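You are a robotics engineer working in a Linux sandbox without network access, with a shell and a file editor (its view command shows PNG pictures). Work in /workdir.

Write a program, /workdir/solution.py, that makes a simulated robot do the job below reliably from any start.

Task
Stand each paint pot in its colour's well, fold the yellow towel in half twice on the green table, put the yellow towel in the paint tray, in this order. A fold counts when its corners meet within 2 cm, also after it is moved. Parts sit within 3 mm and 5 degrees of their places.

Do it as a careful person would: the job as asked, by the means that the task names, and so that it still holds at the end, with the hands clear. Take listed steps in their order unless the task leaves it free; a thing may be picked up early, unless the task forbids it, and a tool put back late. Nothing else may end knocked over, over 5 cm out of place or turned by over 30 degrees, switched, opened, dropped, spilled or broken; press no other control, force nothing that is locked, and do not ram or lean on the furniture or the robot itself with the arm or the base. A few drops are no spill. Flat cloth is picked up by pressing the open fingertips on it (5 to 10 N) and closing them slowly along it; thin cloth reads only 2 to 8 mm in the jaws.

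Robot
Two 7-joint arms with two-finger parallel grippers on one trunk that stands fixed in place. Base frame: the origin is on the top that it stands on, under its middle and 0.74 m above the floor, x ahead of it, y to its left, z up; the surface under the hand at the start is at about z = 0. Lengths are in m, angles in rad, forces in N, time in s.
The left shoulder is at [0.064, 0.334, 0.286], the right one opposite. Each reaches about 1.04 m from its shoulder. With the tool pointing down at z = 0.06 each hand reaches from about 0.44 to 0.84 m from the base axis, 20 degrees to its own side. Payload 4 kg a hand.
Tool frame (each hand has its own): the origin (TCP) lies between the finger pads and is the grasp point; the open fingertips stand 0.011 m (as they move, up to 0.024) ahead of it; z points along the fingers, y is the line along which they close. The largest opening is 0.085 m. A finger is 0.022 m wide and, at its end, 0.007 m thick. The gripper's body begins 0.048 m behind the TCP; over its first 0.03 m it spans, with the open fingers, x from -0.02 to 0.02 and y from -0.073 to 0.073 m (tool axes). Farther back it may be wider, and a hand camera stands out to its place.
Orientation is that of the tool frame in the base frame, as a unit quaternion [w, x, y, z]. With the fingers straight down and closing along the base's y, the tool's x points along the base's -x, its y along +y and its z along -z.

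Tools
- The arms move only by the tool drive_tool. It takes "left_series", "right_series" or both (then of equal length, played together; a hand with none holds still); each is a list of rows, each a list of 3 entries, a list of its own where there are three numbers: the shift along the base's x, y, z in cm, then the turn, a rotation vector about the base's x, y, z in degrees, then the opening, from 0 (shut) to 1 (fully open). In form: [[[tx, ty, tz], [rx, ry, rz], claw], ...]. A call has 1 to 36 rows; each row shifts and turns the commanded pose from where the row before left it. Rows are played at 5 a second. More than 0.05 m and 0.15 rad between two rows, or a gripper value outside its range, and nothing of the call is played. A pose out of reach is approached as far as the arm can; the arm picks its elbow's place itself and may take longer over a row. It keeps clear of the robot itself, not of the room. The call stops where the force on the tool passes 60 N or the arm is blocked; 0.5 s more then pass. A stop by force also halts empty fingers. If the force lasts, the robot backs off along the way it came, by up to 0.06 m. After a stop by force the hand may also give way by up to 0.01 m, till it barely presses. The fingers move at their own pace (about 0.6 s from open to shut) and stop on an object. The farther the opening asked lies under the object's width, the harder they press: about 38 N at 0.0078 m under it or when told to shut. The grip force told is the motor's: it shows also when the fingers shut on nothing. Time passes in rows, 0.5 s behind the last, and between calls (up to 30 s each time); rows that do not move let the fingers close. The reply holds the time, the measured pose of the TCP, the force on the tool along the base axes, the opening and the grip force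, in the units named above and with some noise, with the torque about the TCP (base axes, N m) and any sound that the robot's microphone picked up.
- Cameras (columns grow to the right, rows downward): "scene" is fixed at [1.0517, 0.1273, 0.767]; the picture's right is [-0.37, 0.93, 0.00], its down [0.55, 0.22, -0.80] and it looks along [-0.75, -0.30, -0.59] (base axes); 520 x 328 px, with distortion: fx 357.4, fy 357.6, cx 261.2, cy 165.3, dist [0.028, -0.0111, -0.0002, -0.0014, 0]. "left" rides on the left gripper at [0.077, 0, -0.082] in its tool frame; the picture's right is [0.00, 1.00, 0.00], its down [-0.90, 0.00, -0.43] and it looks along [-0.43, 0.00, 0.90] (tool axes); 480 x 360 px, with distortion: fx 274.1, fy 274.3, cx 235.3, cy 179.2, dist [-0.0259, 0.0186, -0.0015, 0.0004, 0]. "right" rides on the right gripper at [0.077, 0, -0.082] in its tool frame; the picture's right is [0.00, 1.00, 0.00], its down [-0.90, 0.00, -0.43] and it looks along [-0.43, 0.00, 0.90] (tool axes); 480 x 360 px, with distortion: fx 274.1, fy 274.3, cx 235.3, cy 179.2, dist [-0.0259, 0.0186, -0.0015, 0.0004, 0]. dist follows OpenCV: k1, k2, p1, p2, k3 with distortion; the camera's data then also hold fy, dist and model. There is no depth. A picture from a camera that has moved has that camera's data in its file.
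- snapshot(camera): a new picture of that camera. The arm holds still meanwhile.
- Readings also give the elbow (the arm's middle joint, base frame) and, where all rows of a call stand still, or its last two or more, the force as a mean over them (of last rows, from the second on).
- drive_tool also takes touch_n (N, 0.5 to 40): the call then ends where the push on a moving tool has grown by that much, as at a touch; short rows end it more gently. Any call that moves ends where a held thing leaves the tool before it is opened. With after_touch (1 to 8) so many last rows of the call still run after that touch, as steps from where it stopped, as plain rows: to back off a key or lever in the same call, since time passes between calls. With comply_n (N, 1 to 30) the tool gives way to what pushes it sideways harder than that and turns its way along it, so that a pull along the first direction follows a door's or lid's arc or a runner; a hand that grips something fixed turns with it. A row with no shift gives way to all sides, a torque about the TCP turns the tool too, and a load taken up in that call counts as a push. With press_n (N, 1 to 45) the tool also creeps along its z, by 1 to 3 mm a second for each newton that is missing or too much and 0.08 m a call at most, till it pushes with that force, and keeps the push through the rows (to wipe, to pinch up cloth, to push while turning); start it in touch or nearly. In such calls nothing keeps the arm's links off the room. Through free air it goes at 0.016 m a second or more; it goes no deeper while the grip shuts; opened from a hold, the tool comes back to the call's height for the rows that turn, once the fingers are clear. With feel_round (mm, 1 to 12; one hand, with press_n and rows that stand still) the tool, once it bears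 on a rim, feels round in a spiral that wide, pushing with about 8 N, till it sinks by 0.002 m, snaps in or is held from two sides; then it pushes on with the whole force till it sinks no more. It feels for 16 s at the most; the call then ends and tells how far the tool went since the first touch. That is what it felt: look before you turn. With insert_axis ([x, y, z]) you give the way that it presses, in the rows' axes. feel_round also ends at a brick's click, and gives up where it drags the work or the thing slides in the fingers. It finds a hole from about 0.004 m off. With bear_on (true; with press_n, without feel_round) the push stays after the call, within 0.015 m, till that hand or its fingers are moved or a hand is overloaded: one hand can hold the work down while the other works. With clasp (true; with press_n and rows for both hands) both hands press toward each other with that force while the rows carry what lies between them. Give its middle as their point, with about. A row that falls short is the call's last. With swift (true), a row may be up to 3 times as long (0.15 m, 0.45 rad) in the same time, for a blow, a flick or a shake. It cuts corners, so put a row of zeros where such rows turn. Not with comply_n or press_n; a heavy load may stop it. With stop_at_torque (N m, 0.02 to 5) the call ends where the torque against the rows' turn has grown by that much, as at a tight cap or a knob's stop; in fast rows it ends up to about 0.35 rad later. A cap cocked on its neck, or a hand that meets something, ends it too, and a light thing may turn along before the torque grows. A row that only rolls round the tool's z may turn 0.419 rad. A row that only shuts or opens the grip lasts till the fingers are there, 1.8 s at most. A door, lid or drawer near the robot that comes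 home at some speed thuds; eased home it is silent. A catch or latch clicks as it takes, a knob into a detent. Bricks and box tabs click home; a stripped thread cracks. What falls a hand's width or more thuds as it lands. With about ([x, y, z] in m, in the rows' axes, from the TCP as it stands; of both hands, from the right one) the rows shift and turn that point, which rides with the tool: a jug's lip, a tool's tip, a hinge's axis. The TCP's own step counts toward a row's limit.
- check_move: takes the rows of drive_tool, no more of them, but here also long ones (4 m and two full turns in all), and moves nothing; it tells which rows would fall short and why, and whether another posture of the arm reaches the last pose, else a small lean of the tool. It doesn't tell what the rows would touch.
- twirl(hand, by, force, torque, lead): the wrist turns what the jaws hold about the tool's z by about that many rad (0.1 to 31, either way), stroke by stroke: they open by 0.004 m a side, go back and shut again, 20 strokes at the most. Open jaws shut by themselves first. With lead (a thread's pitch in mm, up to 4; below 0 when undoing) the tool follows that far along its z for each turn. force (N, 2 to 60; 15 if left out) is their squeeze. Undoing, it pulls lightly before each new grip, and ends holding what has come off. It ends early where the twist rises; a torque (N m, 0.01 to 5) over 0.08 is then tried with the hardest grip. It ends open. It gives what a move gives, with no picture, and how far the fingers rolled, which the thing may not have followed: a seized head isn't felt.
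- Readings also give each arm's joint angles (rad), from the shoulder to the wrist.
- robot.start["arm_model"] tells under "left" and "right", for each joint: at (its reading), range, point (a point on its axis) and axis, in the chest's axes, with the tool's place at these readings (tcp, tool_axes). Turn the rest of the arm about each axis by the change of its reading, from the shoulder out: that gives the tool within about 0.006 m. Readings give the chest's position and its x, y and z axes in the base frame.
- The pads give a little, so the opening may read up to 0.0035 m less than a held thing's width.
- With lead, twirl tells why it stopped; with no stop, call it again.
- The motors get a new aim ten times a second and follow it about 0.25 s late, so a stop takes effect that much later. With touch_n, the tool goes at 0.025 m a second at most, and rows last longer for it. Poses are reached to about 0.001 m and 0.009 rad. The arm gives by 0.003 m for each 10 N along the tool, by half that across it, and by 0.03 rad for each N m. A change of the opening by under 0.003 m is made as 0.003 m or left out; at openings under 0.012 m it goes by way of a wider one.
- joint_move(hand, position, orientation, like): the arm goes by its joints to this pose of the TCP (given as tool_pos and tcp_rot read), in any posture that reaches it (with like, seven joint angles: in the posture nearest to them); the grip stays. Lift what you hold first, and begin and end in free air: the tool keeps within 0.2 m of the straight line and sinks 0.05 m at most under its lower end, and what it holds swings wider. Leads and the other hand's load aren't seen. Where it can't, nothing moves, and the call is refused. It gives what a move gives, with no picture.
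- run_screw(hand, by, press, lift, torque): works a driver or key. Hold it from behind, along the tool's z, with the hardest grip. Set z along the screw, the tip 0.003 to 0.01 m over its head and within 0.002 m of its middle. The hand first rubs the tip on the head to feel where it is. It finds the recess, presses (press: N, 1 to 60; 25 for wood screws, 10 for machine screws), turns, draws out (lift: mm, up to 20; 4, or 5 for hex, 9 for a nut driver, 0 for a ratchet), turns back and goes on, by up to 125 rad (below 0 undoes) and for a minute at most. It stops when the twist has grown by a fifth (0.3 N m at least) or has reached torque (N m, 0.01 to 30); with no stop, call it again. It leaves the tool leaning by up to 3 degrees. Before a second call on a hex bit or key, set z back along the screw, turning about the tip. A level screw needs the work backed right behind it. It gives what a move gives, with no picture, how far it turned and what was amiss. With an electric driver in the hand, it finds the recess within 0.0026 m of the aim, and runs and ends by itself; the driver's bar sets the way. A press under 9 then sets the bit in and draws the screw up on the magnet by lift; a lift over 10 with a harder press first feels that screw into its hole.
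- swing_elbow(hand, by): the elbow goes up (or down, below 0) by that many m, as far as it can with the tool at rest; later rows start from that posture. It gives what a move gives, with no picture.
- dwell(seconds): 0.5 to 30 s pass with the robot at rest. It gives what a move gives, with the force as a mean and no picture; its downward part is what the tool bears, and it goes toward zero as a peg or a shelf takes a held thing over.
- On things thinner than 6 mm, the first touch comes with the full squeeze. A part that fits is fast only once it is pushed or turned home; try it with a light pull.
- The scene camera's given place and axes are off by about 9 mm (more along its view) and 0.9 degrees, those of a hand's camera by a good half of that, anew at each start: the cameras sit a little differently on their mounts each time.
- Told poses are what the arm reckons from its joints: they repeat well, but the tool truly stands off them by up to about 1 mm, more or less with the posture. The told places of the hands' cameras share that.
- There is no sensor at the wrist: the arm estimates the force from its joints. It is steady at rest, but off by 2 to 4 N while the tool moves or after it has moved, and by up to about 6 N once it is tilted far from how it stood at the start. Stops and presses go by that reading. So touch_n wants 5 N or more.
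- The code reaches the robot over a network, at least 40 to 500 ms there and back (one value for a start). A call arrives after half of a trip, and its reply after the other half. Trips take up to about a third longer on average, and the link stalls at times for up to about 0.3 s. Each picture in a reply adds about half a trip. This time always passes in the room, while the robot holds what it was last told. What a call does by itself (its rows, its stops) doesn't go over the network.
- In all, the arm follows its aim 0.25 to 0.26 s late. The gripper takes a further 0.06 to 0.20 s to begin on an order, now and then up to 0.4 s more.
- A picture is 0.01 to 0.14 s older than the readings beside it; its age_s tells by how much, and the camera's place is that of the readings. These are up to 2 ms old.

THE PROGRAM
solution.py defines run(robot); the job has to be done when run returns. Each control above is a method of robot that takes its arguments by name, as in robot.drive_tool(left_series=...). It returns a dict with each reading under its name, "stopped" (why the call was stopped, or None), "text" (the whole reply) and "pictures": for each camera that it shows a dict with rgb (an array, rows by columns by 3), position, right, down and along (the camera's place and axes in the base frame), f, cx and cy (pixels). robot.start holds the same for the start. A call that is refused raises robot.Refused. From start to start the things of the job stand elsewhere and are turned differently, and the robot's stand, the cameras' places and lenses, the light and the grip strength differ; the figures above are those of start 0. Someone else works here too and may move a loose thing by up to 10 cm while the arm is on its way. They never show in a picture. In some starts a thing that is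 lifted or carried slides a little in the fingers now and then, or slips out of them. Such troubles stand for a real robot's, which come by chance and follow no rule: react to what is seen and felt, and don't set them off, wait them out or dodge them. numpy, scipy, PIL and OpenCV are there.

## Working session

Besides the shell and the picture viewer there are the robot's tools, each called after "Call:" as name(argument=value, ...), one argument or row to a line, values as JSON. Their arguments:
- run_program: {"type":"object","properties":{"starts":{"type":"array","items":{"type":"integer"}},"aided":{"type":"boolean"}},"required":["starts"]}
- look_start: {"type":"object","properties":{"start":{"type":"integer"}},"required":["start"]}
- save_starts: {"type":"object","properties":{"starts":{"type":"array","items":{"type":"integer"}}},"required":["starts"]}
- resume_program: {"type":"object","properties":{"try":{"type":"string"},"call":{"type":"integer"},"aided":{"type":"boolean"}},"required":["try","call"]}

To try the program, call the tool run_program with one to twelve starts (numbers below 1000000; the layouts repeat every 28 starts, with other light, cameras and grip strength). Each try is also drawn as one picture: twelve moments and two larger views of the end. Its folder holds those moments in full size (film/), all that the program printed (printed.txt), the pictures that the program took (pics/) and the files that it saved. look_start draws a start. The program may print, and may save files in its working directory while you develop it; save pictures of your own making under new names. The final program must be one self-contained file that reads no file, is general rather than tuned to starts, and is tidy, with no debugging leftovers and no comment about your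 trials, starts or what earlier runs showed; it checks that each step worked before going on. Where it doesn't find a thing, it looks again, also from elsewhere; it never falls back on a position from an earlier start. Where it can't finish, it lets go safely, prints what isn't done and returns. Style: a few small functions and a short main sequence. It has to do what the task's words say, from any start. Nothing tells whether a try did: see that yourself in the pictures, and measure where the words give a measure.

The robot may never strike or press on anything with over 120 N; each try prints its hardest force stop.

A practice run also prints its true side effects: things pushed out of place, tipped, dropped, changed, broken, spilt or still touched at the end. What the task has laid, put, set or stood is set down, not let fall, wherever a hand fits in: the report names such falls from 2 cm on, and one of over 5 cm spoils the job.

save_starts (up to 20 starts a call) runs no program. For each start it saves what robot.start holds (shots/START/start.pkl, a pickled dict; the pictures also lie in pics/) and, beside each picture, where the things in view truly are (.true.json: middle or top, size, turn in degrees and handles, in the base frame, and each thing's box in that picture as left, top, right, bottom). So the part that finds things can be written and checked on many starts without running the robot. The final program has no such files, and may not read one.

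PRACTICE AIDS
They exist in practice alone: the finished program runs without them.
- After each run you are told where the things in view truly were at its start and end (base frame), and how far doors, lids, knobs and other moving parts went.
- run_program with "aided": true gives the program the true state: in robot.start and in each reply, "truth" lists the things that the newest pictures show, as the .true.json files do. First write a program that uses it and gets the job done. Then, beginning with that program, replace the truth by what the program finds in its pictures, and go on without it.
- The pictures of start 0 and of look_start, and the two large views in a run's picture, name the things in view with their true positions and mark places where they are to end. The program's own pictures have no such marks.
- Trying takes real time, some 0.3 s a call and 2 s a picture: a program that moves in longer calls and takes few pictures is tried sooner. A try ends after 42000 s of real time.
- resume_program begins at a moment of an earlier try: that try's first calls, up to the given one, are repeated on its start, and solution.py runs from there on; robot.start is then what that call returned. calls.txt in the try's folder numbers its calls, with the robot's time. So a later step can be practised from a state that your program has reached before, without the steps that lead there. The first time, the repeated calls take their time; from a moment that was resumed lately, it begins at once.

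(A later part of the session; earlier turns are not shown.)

Call:
run_program(
  starts=[29,65,99,31,61,98,39,56,92,52,75,90],
  aided=true,
)

```text
start 29: the program ran to its end; ended at 980 s after 384 calls; force stops 0; side effects: none; picture: runs/017_start29/film.png
truly, at the start (base frame, m): yellow paint pot middle [0.449, -0.435, 0.024], turned -30.0 degrees; orange paint pot middle [0.24, -0.523, 0.024], turned 116.0 degrees; red paint pot middle [0.236, -0.661, 0.024], turned 3.0 degrees; pink paint pot middle [0.328, -0.601, 0.024], turned 136.0 degrees; purple paint pot middle [0.446, -0.72, 0.024], turned -179.0 degrees; blue paint pot middle [0.256, -0.385, 0.024], turned 142.0 degrees; teal paint pot middle [0.12, -0.574, 0.024], turned -56.0 degrees; green paint pot middle [0.351, -0.737, 0.024], turned 108.0 degrees; black paint pot middle [0.165, -0.727, 0.024], turned -89.0 degrees; yellow towel middle [0.243, -0.219, 0.021], its own corners [[0.277, -0.342, 0.001], [0.295, -0.209, 0.001], [0.166, -0.125, 0.001], [0.218, -0.331, 0.001]], 26% lying open; paint tray top [0.286, 0.135, 0.005], turned 90.0 degrees; paint tray middle [0.286, 0.11, 0.013], turned 90.0 degrees; folded orange shirt middle [0.279, -1.07, 0.031], turned 91.0 degrees; folded orange shirt middle [0.276, -1.074, 0.01], turned 89.0 degrees
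truly, at the end (base frame, m): yellow paint pot middle [0.449, -0.435, 0.024], turned -30.0 degrees; orange paint pot middle [0.241, -0.523, 0.024], turned 112.0 degrees; red paint pot middle [0.238, -0.662, 0.024], turned 3.0 degrees; pink paint pot middle [0.42, -0.009, 0.029], turned -179.0 degrees; purple paint pot middle [0.44, -0.711, 0.024], turned -180.0 degrees; blue paint pot middle [0.268, -0.012, 0.029], turned -143.0 degrees; teal paint pot middle [0.23, -0.013, 0.029], turned 27.0 degrees; green paint pot middle [0.193, -0.013, 0.029], turned 66.0 degrees; black paint pot middle [0.154, -0.014, 0.029], turned -10.0 degrees; yellow towel middle [0.243, -0.219, 0.021], its own corners [[0.277, -0.342, 0.001], [0.295, -0.209, 0.001], [0.166, -0.125, 0.001], [0.218, -0.331, 0.001]], 26% lying open; green table top [0.151, -0.2, 0.0], turned -90.0 degrees; paint tray top [0.304, 0.115, 0.005], turned 91.0 degrees
time up

start 65: the program ran to its end; ended at 902 s after 514 calls; force stops 0; side effects: none; picture: runs/017_start65/film.png
truly, at the start (base frame, m): yellow paint pot middle [0.381, -0.569, 0.024], turned 129.0 degrees; orange paint pot middle [0.265, -0.615, 0.024], turned -10.0 degrees; red paint pot middle [0.264, -0.401, 0.024], turned 143.0 degrees; pink paint pot middle [0.137, -0.543, 0.024], turned 122.0 degrees; purple paint pot middle [0.381, -0.733, 0.024], turned -64.0 degrees; blue paint pot middle [0.153, -0.705, 0.024], turned 39.0 degrees; teal paint pot middle [0.365, -0.637, 0.024], turned 113.0 degrees; green paint pot middle [0.148, -0.432, 0.024], turned 10.0 degrees; black paint pot middle [0.027, -0.553, 0.024], turned 95.0 degrees; yellow towel middle [0.204, -0.199, 0.022], its own corners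 [[0.194, -0.336, 0.001], [0.252, -0.198, 0.001], [0.156, -0.095, 0.001], [0.127, -0.241, 0.001]], 22% lying open; paint tray top [0.286, 0.135, 0.005], turned 90.0 degrees; folded orange shirt middle [0.279, -1.07, 0.031], turned 91.0 degrees; folded orange shirt middle [0.276, -1.074, 0.01], turned 89.0 degrees; paint tray middle [0.286, 0.11, 0.013], turned 90.0 degrees
truly, at the end (base frame, m): yellow paint pot middle [0.441, 0.011, 0.029], turned 159.0 degrees; orange paint pot middle [0.403, 0.011, 0.029], turned 50.0 degrees; red paint pot middle [0.365, 0.011, 0.029], turned -141.0 degrees; pink paint pot middle [0.327, 0.011, 0.029], turned -163.0 degrees; purple paint pot middle [0.289, 0.012, 0.029], turned -20.0 degrees; blue paint pot middle [0.25, 0.011, 0.029], turned 118.0 degrees; teal paint pot middle [0.213, 0.011, 0.029], turned 158.0 degrees; green paint pot middle [0.174, 0.011, 0.029], turned 55.0 degrees; black paint pot middle [0.137, 0.011, 0.029], turned -161.0 degrees; yellow towel middle [0.389, -0.268, -0.011], its own corners [[0.211, -0.426, 0.001], [0.525, -0.394, -0.098], [0.515, -0.107, -0.079], [0.192, -0.134, 0.001]], 78% lying open; green table top [0.151, -0.2, 0.0], turned -90.0 degrees; paint tray top [0.289, 0.137, 0.005], turned 90.0 degrees; paint tray middle [0.289, 0.112, 0.013], turned 90.0 degrees
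time up
t=902 spread 447

start 99: the program ran to its end; ended at 821 s after 378 calls; force stops 0; side effects: none; picture: runs/017_start99/film.png
truly, at the start (base frame, m): yellow paint pot middle [0.317, -0.434, 0.024], turned 69.0 degrees; orange paint pot middle [0.144, -0.506, 0.024], turned 111.0 degrees; red paint pot middle [0.34, -0.521, 0.024], turned 62.0 degrees; pink paint pot middle [0.033, -0.429, 0.024], turned -97.0 degrees; purple paint pot middle [0.299, -0.651, 0.024], turned 166.0 degrees; blue paint pot middle [0.36, -0.582, 0.024], turned -98.0 degrees; teal paint pot middle [0.072, -0.574, 0.024], turned -1.0 degrees; green paint pot middle [0.194, -0.614, 0.024], turned 19.0 degrees; black paint pot middle [0.112, -0.651, 0.024], turned 96.0 degrees; yellow towel middle [0.251, -0.197, 0.02], its own corners [[0.212, -0.323, 0.001], [0.312, -0.217, 0.001], [0.255, -0.065, 0.001], [0.129, -0.248, 0.001]], 29% lying open; green table top [0.151, -0.2, 0.0], turned -90.0 degrees; paint tray top [0.286, 0.135, 0.005], turned 90.0 degrees; paint tray middle [0.286, 0.11, 0.013], turned 90.0 degrees
truly, at the end (base frame, m): yellow paint pot middle [0.437, 0.009, 0.029], turned 83.0 degrees; orange paint pot middle [0.398, 0.009, 0.029], turned 170.0 degrees; red paint pot middle [0.361, 0.01, 0.029], turned 95.0 degrees; pink paint pot middle [0.322, 0.011, 0.029], turned 13.0 degrees; purple paint pot middle [0.285, 0.011, 0.029], turned -137.0 degrees; blue paint pot middle [0.246, 0.012, 0.029], turned -50.0 degrees; teal paint pot middle [0.209, 0.012, 0.029], turned 86.0 degrees; green paint pot middle [0.171, 0.012, 0.029], turned 80.0 degrees; black paint pot middle [0.133, 0.013, 0.029], turned -172.0 degrees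; yellow towel middle [0.295, 0.137, 0.009], its own corners [[0.39, 0.205, 0.009], [0.392, 0.2, 0.006], [0.392, 0.198, 0.01], [0.391, 0.198, 0.009]], 26% lying open; green table top [0.151, -0.2, 0.0], turned -90.0 degrees; paint tray top [0.286, 0.137, 0.005], turned 89.0 degrees
t=821 spread 7

start 31: the program ran to its end; ended at 908 s after 392 calls; force stops 0; side effects: none; picture: runs/017_start31/film.png
truly, at the start (base frame, m): yellow paint pot middle [0.438, -0.488, 0.024], turned -142.0 degrees; orange paint pot middle [0.264, -0.609, 0.024], turned -32.0 degrees; red paint pot middle [0.352, -0.596, 0.024], turned 91.0 degrees; pink paint pot middle [0.087, -0.505, 0.024], turned 115.0 degrees; purple paint pot middle [0.425, -0.589, 0.024], turned 55.0 degrees; blue paint pot middle [0.184, -0.558, 0.024], turned 180.0 degrees; teal paint pot middle [0.219, -0.426, 0.024], turned -169.0 degrees; green paint pot middle [0.335, -0.402, 0.024], turned 161.0 degrees; black paint pot middle [0.062, -0.598, 0.024], turned -78.0 degrees; yellow towel middle [0.228, -0.175, 0.022], its own corners [[0.235, -0.297, 0.001], [0.276, -0.163, 0.001], [0.188, -0.057, 0.001], [0.143, -0.253, 0.001]], 25% lying open; paint tray top [0.286, 0.135, 0.005], turned 90.0 degrees; paint tray middle [0.286, 0.11, 0.013], turned 90.0 degrees
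truly, at the end (base frame, m): yellow paint pot middle [0.437, 0.007, 0.029], turned -113.0 degrees; orange paint pot middle [0.398, 0.008, 0.029], turned 27.0 degrees; red paint pot middle [0.36, 0.008, 0.029], turned 134.0 degrees; pink paint pot middle [0.322, 0.008, 0.029], turned -171.0 degrees; purple paint pot middle [0.284, 0.009, 0.029], turned 83.0 degrees; blue paint pot middle [0.246, 0.009, 0.029], turned -120.0 degrees; teal paint pot middle [0.208, 0.01, 0.029], turned -140.0 degrees; green paint pot middle [0.17, 0.009, 0.029], turned 11.0 degrees; black paint pot middle [0.132, 0.011, 0.029], turned 87.0 degrees; yellow towel middle [0.358, -0.274, -0.002], its own corners [[0.21, -0.471, 0.002], [0.513, -0.364, -0.074], [0.51, -0.078, -0.01], [0.16, -0.198, 0.001]], 87% lying open; green table top [0.151, -0.2, 0.0], turned -90.0 degrees; paint tray top [0.286, 0.135, 0.005], turned 89.0 degrees; paint tray middle [0.285, 0.11, 0.013], turned 89.0 degrees
time up
t=908 spread 495

start 61: the program ran to its end; ended at 979 s after 388 calls; force stops 0; side effects: none; picture: runs/017_start61/film.png
truly, at the start (base frame, m): yellow paint pot middle [0.369, -0.648, 0.024], turned 160.0 degrees; orange paint pot middle [0.358, -0.532, 0.024], turned 157.0 degrees; red paint pot middle [0.138, -0.622, 0.024], turned 101.0 degrees; pink paint pot middle [0.062, -0.524, 0.024], turned -138.0 degrees; purple paint pot middle [0.45, -0.59, 0.024], turned -146.0 degrees; blue paint pot middle [0.231, -0.624, 0.024], turned 47.0 degrees; teal paint pot middle [0.257, -0.389, 0.024], turned -82.0 degrees; green paint pot middle [0.241, -0.55, 0.024], turned 96.0 degrees; black paint pot middle [0.371, -0.439, 0.024], turned -137.0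 degrees; yellow towel middle [0.283, -0.225, 0.023], its own corners [[0.27, -0.358, 0.001], [0.338, -0.225, 0.001], [0.255, -0.1, 0.001], [0.178, -0.272, 0.001]], 24% lying open; green table top [0.151, -0.2, 0.0], turned -90.0 degrees; paint tray top [0.286, 0.135, 0.005], turned 90.0 degrees; paint tray middle [0.286, 0.11, 0.013], turned 90.0 degrees; folded orange shirt middle [0.279, -1.07, 0.031], turned 91.0 degrees; folded orange shirt middle [0.276, -1.074, 0.01], turned 89.0 degrees
truly, at the end (base frame, m): yellow paint pot middle [0.369, -0.648, 0.024], turned 160.0 degrees; orange paint pot middle [0.358, -0.533, 0.024], turned 157.0 degrees; red paint pot middle [0.137, -0.622, 0.024], turned 100.0 degrees; pink paint pot middle [0.43, -0.004, 0.029], turned -48.0 degrees; purple paint pot middle [0.448, -0.593, 0.024], turned -147.0 degrees; blue paint pot middle [0.277, -0.004, 0.029], turned 107.0 degrees; teal paint pot middle [0.24, -0.005, 0.029], turned -8.0 degrees; green paint pot middle [0.201, -0.004, 0.029], turned 138.0 degrees; black paint pot middle [0.164, -0.004, 0.029], turned -46.0 degrees; yellow towel middle [0.281, -0.22, 0.02], its own corners [[0.27, -0.358, 0.001], [0.338, -0.225, 0.001], [0.253, -0.092, 0.001], [0.166, -0.273, 0.001]], 26% lying open; green table top [0.151, -0.2, 0.0], turned -90.0 degrees; paint tray top [0.316, 0.121, 0.005], turned 90.0 degrees
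time up

start 98: the program ran to its end; ended at 599 s after 276 calls; force stops 0; side effects: none; picture: runs/017_start98/film.png
truly, at the start (base frame, m): yellow paint pot middle [0.452, -0.594, 0.024], turned 26.0 degrees; orange paint pot middle [0.186, -0.423, 0.024], turned 129.0 degrees; red paint pot middle [0.444, -0.397, 0.024], turned 144.0 degrees; pink paint pot middle [0.119, -0.554, 0.024], turned 94.0 degrees; purple paint pot middle [0.19, -0.734, 0.024], turned -39.0 degrees; blue paint pot middle [0.341, -0.729, 0.024], turned -56.0 degrees; teal paint pot middle [0.242, -0.523, 0.024], turned -67.0 degrees; green paint pot middle [0.187, -0.584, 0.024], turned 85.0 degrees; black paint pot middle [0.455, -0.467, 0.024], turned 151.0 degrees; yellow towel middle [0.306, -0.305, 0.024], its own corners [[0.279, -0.43, 0.001], [0.346, -0.306, 0.001], [0.277, -0.188, 0.001], [0.213, -0.348, 0.001]], 21% lying open; green table top [0.151, -0.2, 0.0], turned -90.0 degrees; paint tray top [0.286, 0.135, 0.005], turned 90.0 degrees; paint tray middle [0.286, 0.11, 0.013], turned 90.0 degrees; folded orange shirt middle [0.279, -1.07, 0.031], turned 91.0 degrees; folded orange shirt middle [0.276, -1.074, 0.01], turned 89.0 degrees
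truly, at the end (base frame, m): yellow paint pot middle [0.438, 0.01, 0.029], turned 56.0 degrees; orange paint pot middle [0.401, 0.01, 0.029], turned -126.0 degrees; red paint pot middle [0.363, 0.01, 0.029], turned 158.0 degrees; pink paint pot middle [0.324, 0.01, 0.029], turned 169.0 degrees; purple paint pot middle [0.286, 0.01, 0.029], turned 35.0 degrees; blue paint pot middle [0.248, 0.011, 0.029], turned 4.0 degrees; teal paint pot middle [0.209, 0.011, 0.029], turned -22.0 degrees; green paint pot middle [0.172, 0.01, 0.029], turned 145.0 degrees; black paint pot middle [0.134, 0.011, 0.029], turned 167.0 degrees; yellow towel middle [0.291, 0.135, 0.009], its own corners [[0.385, 0.204, 0.009], [0.386, 0.203, 0.007], [0.392, 0.197, 0.008], [0.382, 0.204, 0.01]], 27% lying open; green table top [0.151, -0.2, 0.0], turned -90.0 degrees; paint tray top [0.286, 0.136, 0.005], turned 90.0 degrees
t=599 spread 12

start 39: the program ran to its end; ended at 754 s after 396 calls; force stops 0; side effects: tea towel on the floor; picture: runs/017_start39/film.png
truly, at the start (base frame, m): yellow paint pot middle [0.162, -0.326, 0.024], turned 50.0 degrees; orange paint pot middle [0.275, -0.507, 0.024], turned -3.0 degrees; red paint pot middle [0.126, -0.562, 0.024], turned 138.0 degrees; pink paint pot middle [0.19, -0.589, 0.024], turned -71.0 degrees; purple paint pot middle [0.27, -0.415, 0.024], turned 77.0 degrees; blue paint pot middle [0.323, -0.36, 0.024], turned 87.0 degrees; teal paint pot middle [0.378, -0.373, 0.024], turned -178.0 degrees; green paint pot middle [0.214, -0.483, 0.024], turned -123.0 degrees; black paint pot middle [0.373, -0.557, 0.024], turned 88.0 degrees; yellow towel middle [0.287, -0.172, 0.021], its own corners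 [[0.248, -0.305, 0.002], [0.349, -0.189, 0.001], [0.295, -0.052, 0.001], [0.143, -0.161, 0.001]], 29% lying open; green table top [0.151, -0.15, 0.0], turned -90.0 degrees; paint tray top [0.286, 0.185, 0.005], turned 90.0 degrees; paint tray middle [0.286, 0.16, 0.013], turned 90.0 degrees
truly, at the end (base frame, m): yellow paint pot middle [0.437, 0.058, 0.029], turned 64.0 degrees; orange paint pot middle [0.399, 0.058, 0.029], turned 42.0 degrees; red paint pot middle [0.361, 0.058, 0.029], turned -147.0 degrees; pink paint pot middle [0.323, 0.058, 0.029], turned -11.0 degrees; purple paint pot middle [0.285, 0.058, 0.029], turned 93.0 degrees; blue paint pot middle [0.247, 0.058, 0.029], turned 86.0 degrees; teal paint pot middle [0.209, 0.059, 0.029], turned -165.0 degrees; green paint pot middle [0.17, 0.059, 0.029], turned -79.0 degrees; black paint pot middle [0.133, 0.059, 0.029], turned 117.0 degrees; green table top [0.151, -0.15, 0.0], turned -90.0 degrees; paint tray top [0.285, 0.184, 0.005], turned 90.0 degrees
Not done: the towel; the towel was not found on the table.

start 56: the program ran to its end; ended at 908 s after 485 calls; force stops 0; side effects: none; picture: runs/017_start56/film.png
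truly, at the start (base frame, m): yellow paint pot middle [0.405, -0.467, 0.024], turned -103.0 degrees; orange paint pot middle [0.235, -0.465, 0.024], turned 100.0 degrees; red paint pot middle [0.33, -0.571, 0.024], turned -37.0 degrees; pink paint pot middle [0.148, -0.45, 0.024], turned -28.0 degrees; purple paint pot middle [0.463, -0.483, 0.024], turned -162.0 degrees; blue paint pot middle [0.374, -0.725, 0.024], turned 22.0 degrees; teal paint pot middle [0.205, -0.586, 0.024], turned 17.0 degrees; green paint pot middle [-0.043, -0.53, 0.024], turned 102.0 degrees; black paint pot middle [0.401, -0.38, 0.024], turned -54.0 degrees; yellow towel middle [0.258, -0.171, 0.024], its own corners [[0.239, -0.29, 0.001], [0.306, -0.167, 0.001], [0.224, -0.055, 0.001], [0.139, -0.228, 0.001]], 23% lying open; green table top [0.151, -0.2, 0.0], turned -90.0 degrees; paint tray top [0.286, 0.135, 0.005], turned 90.0 degrees; paint tray middle [0.286, 0.11, 0.013], turned 90.0 degrees
truly, at the end (base frame, m): yellow paint pot middle [0.438, 0.009, 0.029], turned -88.0 degrees; orange paint pot middle [0.4, 0.009, 0.029], turned 145.0 degrees; red paint pot middle [0.361, 0.009, 0.029], turned 9.0 degrees; pink paint pot middle [0.323, 0.009, 0.029], turned 92.0 degrees; purple paint pot middle [0.285, 0.009, 0.029], turned -150.0 degrees; blue paint pot middle [0.247, 0.009, 0.029], turned 64.0 degrees; teal paint pot middle [0.209, 0.009, 0.029], turned 80.0 degrees; green paint pot middle [0.171, 0.009, 0.029], turned -135.0 degrees; black paint pot middle [0.134, 0.009, 0.029], turned -40.0 degrees; yellow towel middle [0.364, -0.28, -0.005], its own corners [[0.513, -0.137, -0.064], [0.176, -0.128, 0.001], [0.172, -0.421, 0.001], [0.51, -0.429, -0.06]],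 85% lying open; green table top [0.151, -0.2, 0.0], turned -90.0 degrees; paint tray top [0.286, 0.135, 0.005], turned 90.0 degrees; paint tray middle [0.286, 0.11, 0.013], turned 90.0 degrees
time up
t=907 spread 454

start 92: the program ran to its end; ended at 765 s after 329 calls; force stops 0; side effects: none; picture: runs/017_start92/film.png
truly, at the start (base frame, m): yellow paint pot middle [0.36, -0.145, 0.024], turned 75.0 degrees; orange paint pot middle [0.361, -0.069, 0.024], turned -74.0 degrees; red paint pot middle [0.278, -0.28, 0.024], turned -17.0 degrees; pink paint pot middle [0.067, -0.169, 0.024], turned 170.0 degrees; purple paint pot middle [0.117, -0.235, 0.024], turned 124.0 degrees; blue paint pot middle [0.427, -0.254, 0.024], turned 131.0 degrees; teal paint pot middle [0.395, 0.039, 0.024], turned 90.0 degrees; green paint pot middle [0.103, -0.003, 0.024], turned -114.0 degrees; black paint pot middle [0.33, 0.014, 0.024], turned -32.0 degrees; yellow towel middle [0.325, 0.135, 0.023], its own corners [[0.292, 0.024, 0.001], [0.373, 0.123, 0.001], [0.312, 0.259, 0.001], [0.202, 0.066, 0.001]], 26% lying open; green table top [0.151, 0.2, 0.0], turned -90.0 degrees; paint tray top [0.286, 0.535, 0.005], turned 90.0 degrees; paint tray middle [0.286, 0.51, 0.013], turned 90.0 degrees
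truly, at the end (base frame, m): yellow paint pot middle [0.438, 0.409, 0.029], turned 134.0 degrees; orange paint pot middle [0.4, 0.409, 0.029], turned -13.0 degrees; red paint pot middle [0.361, 0.409, 0.029], turned 58.0 degrees; pink paint pot middle [0.324, 0.41, 0.029], turned -159.0 degrees; purple paint pot middle [0.286, 0.409, 0.029], turned 110.0 degrees; blue paint pot middle [0.247, 0.41, 0.029], turned -79.0 degrees; teal paint pot middle [0.209, 0.41, 0.029], turned 136.0 degrees; green paint pot middle [0.171, 0.41, 0.029], turned -99.0 degrees; black paint pot middle [0.133, 0.41, 0.029], turned 73.0 degrees; yellow towel middle [0.296, 0.526, 0.01], its own corners [[0.39, 0.598, 0.008], [0.386, 0.597, 0.006], [0.391, 0.584, 0.01], [0.384, 0.6, 0.01]], 27% lying open; green table top [0.151, 0.2, 0.0], turned -90.0 degrees; paint tray top [0.286, 0.536, 0.005], turned 90.0 degrees; folded orange shirt middle [0.279, -0.67, 0.031], turned 91.0 degrees; folded orange shirt middle [0.276, -0.674, 0.01], turned 89.0 degrees; paint tray middle [0.286, 0.511, 0.013], turned 90.0 degrees
t=765 spread 17

start 52: the program ran to its end; ended at 905 s after 500 calls; force stops 0; side effects: none; picture: runs/017_start52/film.png
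truly, at the start (base frame, m): yellow paint pot middle [0.082, -0.035, 0.024], turned -12.0 degrees; orange paint pot middle [0.159, -0.208, 0.024], turned 170.0 degrees; red paint pot middle [0.17, -0.108, 0.024], turned -161.0 degrees; pink paint pot middle [0.107, -0.136, 0.024], turned 37.0 degrees; purple paint pot middle [0.331, -0.345, 0.024], turned -150.0 degrees; blue paint pot middle [0.017, -0.126, 0.024], turned -130.0 degrees; teal paint pot middle [0.35, -0.235, 0.024], turned -105.0 degrees; green paint pot middle [0.141, -0.303, 0.024], turned -115.0 degrees; black paint pot middle [0.254, -0.042, 0.024], turned 83.0 degrees; yellow towel middle [0.215, 0.22, 0.021], its own corners [[0.182, 0.098, 0.001], [0.265, 0.205, 0.001], [0.209, 0.343, 0.001], [0.174, 0.138, 0.003]], 24% lying open; green table top [0.151, 0.2, 0.0], turned -90.0 degrees; paint tray top [0.286, 0.535, 0.005], turned 90.0 degrees; paint tray middle [0.286, 0.51, 0.013], turned 90.0 degrees
truly, at the end (base frame, m): yellow paint pot middle [0.437, 0.401, 0.029], turned 115.0 degrees; orange paint pot middle [0.399, 0.402, 0.029], turned -118.0 degrees; red paint pot middle [0.361, 0.403, 0.029], turned -86.0 degrees; pink paint pot middle [0.323, 0.404, 0.029], turned 98.0 degrees; purple paint pot middle [0.284, 0.405, 0.029], turned 44.0 degrees; blue paint pot middle [0.247, 0.406, 0.029], turned -100.0 degrees; teal paint pot middle [0.208, 0.407, 0.029], turned 29.0 degrees; green paint pot middle [0.17, 0.407, 0.029], turned -117.0 degrees; black paint pot middle [0.133, 0.409, 0.029], turned 141.0 degrees; yellow towel middle [0.381, 0.002, -0.009], its own corners [[0.193, -0.149, 0.003], [0.515, -0.14, -0.08], [0.508, 0.151, -0.081], [0.19, 0.142, 0.001]], 80%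 lying open; green table top [0.151, 0.2, 0.0], turned -90.0 degrees; paint tray top [0.288, 0.531, 0.005], turned 89.0 degrees; paint tray middle [0.287, 0.506, 0.013], turned 89.0 degrees
time up
t=904 spread 443

start 75: the program ran to its end; ended at 915 s after 499 calls; force stops 0; side effects: none; picture: runs/017_start75/film.png
truly, at the start (base frame, m): yellow paint pot middle [0.453, -0.144, 0.024], turned -115.0 degrees; orange paint pot middle [0.375, -0.148, 0.024], turned 51.0 degrees; red paint pot middle [0.347, -0.06, 0.024], turned -58.0 degrees; pink paint pot middle [-0.065, -0.101, 0.024], turned -117.0 degrees; purple paint pot middle [0.199, -0.165, 0.024], turned -111.0 degrees; blue paint pot middle [0.209, 0.024, 0.024], turned 144.0 degrees; teal paint pot middle [0.004, -0.113, 0.024], turned -127.0 degrees; green paint pot middle [0.074, 0.061, 0.024], turned -36.0 degrees; black paint pot middle [0.423, -0.028, 0.024], turned 50.0 degrees; yellow towel middle [0.236, 0.218, 0.022], its own corners [[0.21, 0.091, 0.001], [0.293, 0.215, 0.001], [0.218, 0.333, 0.001], [0.148, 0.165, 0.005]], 23% lying open; green table top [0.151, 0.2, 0.0], turned -90.0 degrees; paint tray top [0.286, 0.535, 0.005], turned 90.0 degrees; paint tray middle [0.286, 0.51, 0.013], turned 90.0 degrees
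truly, at the end (base frame, m): yellow paint pot middle [0.437, 0.409, 0.029], turned -71.0 degrees; orange paint pot middle [0.399, 0.41, 0.029], turned 111.0 degrees; red paint pot middle [0.361, 0.41, 0.029], turned 1.0 degrees; pink paint pot middle [0.323, 0.409, 0.029], turned -87.0 degrees; purple paint pot middle [0.285, 0.41, 0.029], turned -35.0 degrees; blue paint pot middle [0.246, 0.41, 0.029], turned -156.0 degrees; teal paint pot middle [0.209, 0.41, 0.029], turned -98.0 degrees; green paint pot middle [0.171, 0.41, 0.029], turned -52.0 degrees; black paint pot middle [0.133, 0.41, 0.029], turned 50.0 degrees; yellow towel middle [0.38, -0.005, -0.009], its own corners [[0.511, 0.139, -0.081], [0.193, 0.148, 0.001], [0.189, -0.145, 0.001], [0.505, -0.149, -0.079]], 81% lying open; green table top [0.151, 0.2, 0.0], turned -90.0 degrees; paint tray top [0.285, 0.536, 0.005], turned 90.0 degrees; paint tray middle [0.285, 0.511, 0.013], turned 90.0 degrees
time up
t=915 spread 439

start 90: the program ran to its end; ended at 848 s after 395 calls; force stops 0; side effects: none; picture: runs/017_start90/film.png
truly, at the start (base frame, m): yellow paint pot middle [0.006, -0.095, 0.024], turned 22.0 degrees; orange paint pot middle [0.113, 0.059, 0.024], turned -44.0 degrees; red paint pot middle [0.169, -0.231, 0.024], turned -82.0 degrees; pink paint pot middle [-0.054, -0.223, 0.024], turned 137.0 degrees; purple paint pot middle [0.092, -0.13, 0.024], turned 157.0 degrees; blue paint pot middle [0.293, -0.108, 0.024], turned 161.0 degrees; teal paint pot middle [0.236, -0.163, 0.024], turned -87.0 degrees; green paint pot middle [-0.077, -0.066, 0.024], turned 126.0 degrees; black paint pot middle [0.178, -0.316, 0.024], turned 90.0 degrees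; yellow towel middle [0.351, 0.049, 0.022], its own corners [[0.23, 0.019, 0.001], [0.368, 0.0, 0.001], [0.448, 0.126, 0.001], [0.26, 0.1, 0.001]], 24% lying open; green table top [0.248, 0.176, 0.0], turned -135.0 degrees; paint tray top [0.58, 0.318, 0.005], turned 45.0 degrees; paint tray middle [0.563, 0.3, 0.013], turned 45.0 degrees
truly, at the end (base frame, m): yellow paint pot middle [0.599, 0.122, 0.029], turned 82.0 degrees; orange paint pot middle [0.572, 0.149, 0.029], turned -74.0 degrees; red paint pot middle [0.545, 0.175, 0.029], turned -68.0 degrees; pink paint pot middle [0.518, 0.202, 0.029], turned -134.0 degrees; purple paint pot middle [0.492, 0.229, 0.029], turned -160.0 degrees; blue paint pot middle [0.465, 0.256, 0.029], turned 176.0 degrees; teal paint pot middle [0.437, 0.282, 0.029], turned -58.0 degrees; green paint pot middle [0.41, 0.31, 0.029], turned 141.0 degrees; black paint pot middle [0.384, 0.336, 0.029], turned 60.0 degrees; yellow towel middle [0.588, 0.311, 0.008], its own corners [[0.702, 0.284, 0.008], [0.706, 0.288, 0.006], [0.698, 0.282, 0.01], [0.7, 0.3, 0.016]], 26% lying open; green table top [0.248, 0.176, 0.0], turned -135.0 degrees; paint tray top [0.58, 0.318, 0.005], turned 45.0 degrees; paint tray middle [0.563, 0.3, 0.013], turned 45.0 degrees
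t=848 spread 19
```

```bash
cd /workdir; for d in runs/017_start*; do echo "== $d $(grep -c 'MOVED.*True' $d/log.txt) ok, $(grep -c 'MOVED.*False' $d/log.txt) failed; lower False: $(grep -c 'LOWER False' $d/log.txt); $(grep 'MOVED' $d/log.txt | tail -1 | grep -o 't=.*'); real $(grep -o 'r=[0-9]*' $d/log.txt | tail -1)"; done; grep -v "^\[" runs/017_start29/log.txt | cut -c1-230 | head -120
```

```text
== runs/017_start29 6 ok, 6 failed; lower False: 9; t=979; real r=3768
== runs/017_start31 14 ok, 5 failed; lower False: 0; t=704; real r=4064
== runs/017_start39 9 ok, 2 failed; lower False: 0; t=453; real r=3702
== runs/017_start52 11 ok, 2 failed; lower False: 2; t=496; real r=5085
== runs/017_start56 9 ok, 0 failed; lower False: 0; t=346; real r=5496
== runs/017_start61 5 ok, 6 failed; lower False: 13; t=979; real r=3938
== runs/017_start65 9 ok, 0 failed; lower False: 2; t=372; real r=5476
== runs/017_start75 9 ok, 0 failed; lower False: 0; t=319; real r=5553
== runs/017_start90 9 ok, 4 failed; lower False: 0; t=561; real r=4217
== runs/017_start92 9 ok, 1 failed; lower False: 0; t=490; real r=3960
== runs/017_start98 9 ok, 0 failed; lower False: 0; t=324; real r=3396
== runs/017_start99 10 ok, 2 failed; lower False: 6; t=550; real r=4494
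  edges 3 [0.2851 0.1075 0.1704] share 0.97 354
  edges 3 [   0.2849    0.1229 -180.1516] share 0.31 320
  edges 3 [0.2838 0.1117 0.1376] share 0.95 377
  edges 3 [   0.2836    0.1269 -179.8051] share 0.37 284
  edges 3 [0.2882 0.11   0.0683] share 0.96 339
  edges 3 [   0.2883    0.1097 -179.6887] share 0.32 136
  edges 3 [ 0.2914  0.1109 -0.1735] share 0.77 363
  edges 3 [   0.2897    0.1105 -179.7503] share 0.30 203
  edges 3 [ 0.2852  0.1063 -0.0423] share 0.78 319
  edges 3 [  0.284    0.1195 178.5691] share 0.25 329
  edges 3 [0.2857 0.115  0.0211] share 0.83 263
  edges 3 [  0.2846   0.1282 179.7021] share 0.28 202
  edges 15 [ 0.2863  0.11   -0.1215] share 0.97 2025
  edges 15 [ 0.2482  0.1101 -0.0799] share 0.88 1943
  edges 15 [ 0.3243  0.11   -0.0984] share 0.86 1989
CAL tray [ 0.2863  0.11   -0.1215] table [ 0.1615 -0.2098  0.0222] front [ 0.2159 -0.3193] mounts [-0.0014  0.0012  0.0016 -0.0006  0.0029 -0.003 ] [-0.0026  0.0016 -0.0026  0.0033  0.0047 -0.001 ] 
 [[-0.07999999821186066, -0.05000000074505806, -0.3700000047683716], [-0.550000011920929, 0.5899999737739563, 0.25999999046325684], [-0.9399999976158142, -0.05999999865889549, 0.4000000059604645], [-0.3400000035762787, -0.61000001
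NOTED [('blue', np.float64(0.8)), ('orange', np.float64(0.5)), ('yellow', np.float64(1.8))]
SEARCH black None
NOTED [('black', np.float64(0.9)), ('green', np.float64(0.8)), ('teal', np.float64(0.9)), ('red', np.float64(1.1))]
PLAN black (np.float64(1.6), 'right', array([  0.166,  -0.726,   0.052, 105.   ,   0.   ,   0.   ]), array([  0.134,   0.009,   0.057, 179.879,   0.   ,   0.   ]), array([0., 0., 1.]))
NOTED [('black', np.float64(0.5)), ('teal', np.float64(0.9)), ('red', np.float64(1.4))]
CONFIRM black True [ 0.1654 -0.7268  0.0235] [0. 0. 1.] true [ 0.165 -0.727  0.024  0.   ]
HELD [0.0005 0.     0.0285] [ 0.0008  0.     -1.    ] -> [ 0.0012 -0.0004  0.0029] [-0.0027  0.     -0.    ]
  edges 3 [ 0.2872  0.1096 -0.2024] share 1.00 128
TRAY True [ 0.2872  0.1096 -0.2024]
LOWER True [  0.1332   0.0087   0.0599 179.8785  -0.1142   0.    ] [ 0.0006 -0.      0.0004 -0.1077 -0.0004  0.0002]
  edges 3 [ 0.287   0.1095 -0.2382] share 1.00 105
TRAY True [ 0.287   0.1095 -0.2382]
  seat score 0.71 [0.1344 0.0089 0.0285]
SEATED [0] True [0]
MOVED black True [0.134 0.008 0.029 0.   ] t=96
PLAN green (np.float64(1.7), 'right', array([  0.352,  -0.737,   0.052, 120.   ,   0.   ,   0.   ]), array([  0.173,   0.009,   0.057, 179.762,   0.   ,   0.   ]), array([0., 0., 1.]))
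NOTED [('green', np.float64(1.1)), ('purple', np.float64(0.2)), ('pink', np.float64(1.2)), ('red', np.float64(1.1))]
CONFIRM green True [ 0.352  -0.7373  0.0235] [0. 0. 1.] true [ 0.351 -0.737  0.024  0.   ]
HELD [0.0005 0.     0.0292] [ 0.  0. -1.] -> [ 0.0003 -0.0002  0.0028] [ 0.01   -0.      0.0001]
  edges 3 [ 0.2868  0.1096 -0.2243] share 0.99 126
TRAY True [ 0.2868  0.1096 -0.2243]
LOWER False [  0.1713   0.0088   0.0605 179.7618   0.5735   0.    ] [-0.0004 -0.0007  0.0084  0.0095 -0.1149  0.1137]
HELD [ 0.0008 -0.0002  0.032 ] [ 0.01   -0.     -0.9999] -> [-0.0021 -0.0001  0.0054] [ 0.2721 -0.      0.0406]
  edges 3 [0.2855 0.1073 0.179 ] share 0.99 128
TRAY True [0.2855 0.1073 0.179 ]
LOWER False [  0.1625   0.0056   0.0647 179.7618  16.3847   0.    ] [-0.0008  0.0007  0.0211 -0.2344 -0.1734 -0.0673]
HELD [-0.0013 -0.0004  0.0374] [ 0.2821 -0.     -0.9594] -> [ 0.0003 -0.0004 -0.0016] [ 0.0119 -0.      0.0036]
  edges 3 [0.2854 0.1059 0.2144] share 0.99 127
TRAY True [0.2854 0.1059 0.2144]
LOWER False [  0.1622   0.0038   0.063  179.7618  17.0986   0.    ] [ 0.0004  0.0008  0.0227 -0.2182  0.0368  0.0471]
  edges 3 [0.2853 0.102  1.8178] share 0.97 328
  edges 3 [   0.2848    0.118  -179.1065] share 0.32 283
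  edges 3 [0.2854 0.1017 1.7694] share 0.96 354
  edges 3 [   0.2849    0.1166 -177.93  ] share 0.37 266
  edges 3 [0.2855 0.1021 1.8108] share 0.95 307
  edges 3 [   0.2854    0.1008 -177.7678] share 0.29 133
  edges 3 [0.286  0.102  1.6716] share 0.94 340
  edges 3 [   0.2858    0.1021 -178.1389] share 0.31 213
  edges 3 [0.2859 0.102  1.712 ] share 0.98 296
  edges 3 [   0.2853    0.1173 -178.5425] share 0.32 282
  edges 3 [0.286  0.1022 1.6086] share 0.95 265
  edges 3 [   0.2853    0.117  -178.181 ] share 0.34 170
  edges 15 [0.2855 0.1019 1.8913] share 0.98 1897
  edges 15 [0.2475 0.1006 1.921 ] share 0.88 1845
  edges 15 [0.3235 0.1032 1.8857] share 0.85 1882
CAL tray [0.2855 0.1019 1.8913] table [ 0.1619 -0.2098  0.114 ] front [ 0.206 -0.318] mounts [-0.0013  0.0019  0.0013 -0.0025  0.0028 -0.0005] [-0.0024  0.0019 -0.0026  0.0026  0.0048  0.0016] 
 [[-0.07999999821186066, -0.05000000074505806, -0.3700000047683716], [-0.550000011920929, 0.5899999737739563, 0.25999999046325684], [-0.9399999976158142, -0.05999999865889549, 0.4000000059604645], [-0.3400000035762787, -0.61000001
NOTED [('blue', np.float64(0.5)), ('orange', np.float64(0.2)), ('yellow', np.float64(1.0))]
SEARCH green [ 0.4734 -0.2527]
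INSPECT green [ 0.4734 -0.2527] (array([ 0.4934, -0.2144,  0.0162]), array([ 0.8799, -0.4751, -0.0087])) true [ 0.493 -0.215  0.016 90.   ]
MOVED green False [ 0.493 -0.215  0.016 90.   ] t=235
PLAN green (np.float64(14.0), 'right', array([  0.514,  -0.226,   0.03 , 151.634, -30.496,   0.   ]), array([  0.409,  -0.101,   0.047, 105.   ,  60.   ,   0.   ]), array([0., 0., 1.]))
HELD [-0.013  0.     0.023] [ 0.8653  0.     -0.5013] -> [-0.0023 -0.0004  0.0002] [ 0.0071 -0.      0.0124]
LOWER True [  0.408   -0.0971   0.0481 105.      60.7334   0.    ] [-0.0004  0.0001 -0.0005 -0.3525  0.1309 -0.2562]
MOVED green True [ 0.411 -0.11   0.024  0.   ] t=262
PLAN green (np.float64(1.5), 'right', array([  0.412,  -0.109,   0.052, 210.   ,   0.   ,   0.   ]), array([  0.175,  -0.003,   0.057, 181.891,   0.   ,   0.   ]), array([0., 0., 1.]))
NOTED [('green', np.float64(1.0))]
CONFIRM green True [ 0.412  -0.1101  0.0235] [0. 0. 1.] true [ 0.411 -0.11   0.024  0.   ]
HELD [-0.      0.      0.0287] [ 0.0023  0.     -1.    ] -> [-0.0006 -0.0003 -0.    ] [ 0.0028  0.     -0.    ]
  edges 3 [0.2861 0.1018 1.7896] share 0.99 126
TRAY True [0.2861 0.1018 1.7896]
LOWER True [  0.1757  -0.003    0.0572 181.8913   0.2923   0.    ] [ 0.0004  0.0001 -0.0001  0.1724  0.2763  0.2394]
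  edges 3 [0.2863 0.1017 1.7852] share 0.97 115
TRAY True [0.2863 0.1017 1.7852]
  seat score 0.78 [ 0.1756 -0.0027  0.0285]
SEATED [1] True [0, 1]
MOVED green True [ 0.175 -0.003  0.029  0.   ] t=284
PLAN teal (np.float64(3.2), 'right', array([  0.121,  -0.576,   0.052, 105.   , -12.   ,   0.   ]), array([  0.216,  -0.002,   0.057, 181.785, -12.   ,   0.   ]), array([0., 0., 1.]))
NOTED [('teal', np.float64(0.1)), ('orange', np.float64(0.7))]
CONFIRM teal True [ 0.1199 -0.5741  0.0235] [0. 0. 1.] true [ 0.12  -0.574  0.024  0.   ]
HELD [0.0033 0.     0.0286] [-0.2112  0.     -0.9774] -> [0.0008 0.0002 0.0001] [-0.009 -0.     0.002]
  edges 3 [0.2861 0.1016 1.7945] share 1.00 115
TRAY True [0.2861 0.1016 1.7945]
LOWER True [  0.2156  -0.0014   0.0574 181.7852 -12.7244   0.    ] [-0.0006 -0.0001  0.0043 -0.0603 -0.0198  0.0379]
  edges 3 [0.2861 0.1017 1.7734] share 0.99 107
TRAY True [0.2861 0.1017 1.7734]
  seat score 0.69 [ 0.213  -0.0015  0.0285]
SEATED [2] True [0, 1, 2]
MOVED teal True [ 0.212 -0.002  0.029  0.   ] t=310
PLAN blue (np.float64(3.9), 'left', array([  0.255,  -0.383,   0.052, 105.   ,  12.   ,   0.   ]), array([  0.249,  -0.001,   0.057, 181.773,  12.   ,   0.   ]), array([0., 0., 1.]))
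NOTED [('blue', np.float64(0.8))]
CONFIRM blue True [ 0.2562 -0.3858  0.0235] [0. 0. 1.] true [ 0.256 -0.385  0.024  0.   ]
HELD [-0.0034  0.      0.0285] [ 0.203   0.     -0.9792] -> [ 0.0006 -0.0003 -0.0004] [ 0.0122 -0.      0.0026]
  edges 3 [0.2856 0.1018 2.0206] share 1.00 147
TRAY True [0.2856 0.1018 2.0206]
LOWER True [  0.2479  -0.0008   0.0566 181.7734  12.4266   0.    ] [ 0.0006  0.      0.0002  0.0675 -0.1381 -0.0324]
  edges 3 [0.2855 0.1019 1.9526] share 0.99 161
TRAY True [0.2855 0.1019 1.9526]
  seat score 0.80 [ 0.2511 -0.0004  0.0285]
SEATED [3] True [0, 1, 2, 3]
MOVED blue True [ 0.25  -0.001  0.029  0.   ] t=343
PLAN purple (np.float64(1.5), 'right', array([  0.446,  -0.72 ,   0.052, 135.   ,   0.   ,   0.   ]), array([  0.289,   0.001,   0.057, 181.953,   0.   ,   0.   ]), array([0., 0., 1.]))
NOTED [('purple', np.float64(0.2)), ('pink', np.float64(1.0))]
CONFIRM purple True [ 0.4461 -0.7199  0.0235] [0. 0. 1.] true [ 0.446 -0.72   0.024  0.   ]
HELD [0.0001 0.     0.0282] [ 0.0018  0.     -1.    ] -> [-0.0006 -0.0006  0.0013] [ 0.246  -0.      0.0312]
  edges 3 [0.2859 0.1017 1.8037] share 0.99 135
TRAY True [0.2859 0.1017 1.8037]
LOWER False [  0.2822  -0.0001   0.0572 181.9526  14.3519   0.    ] [ 0.0001  0.0007  0.0221 -0.3537  0.1275 -0.1434]
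HELD [-0.0005 -0.0006  0.0295] [ 0.2479 -0.     -0.9688] -> [ 0.0001  0.0003 -0.0001] [-0.0006  0.     -0.0002]
  edges 3 [0.2858 0.1018 1.8042] share 0.99 137
TRAY True [0.2858 0.1018 1.8042]
LOWER False [  0.2821   0.0003   0.0571 181.9526  14.3166   0.    ] [ 0.0001  0.0001  0.022   0.1009  0.0507 -0.2032]
HELD [-0.0004 -0.0004  0.0294] [ 0.2473  0.     -0.9689] -> [ 0.0011 -0.     -0.0009] [0.0128 0.     0.0033]
```

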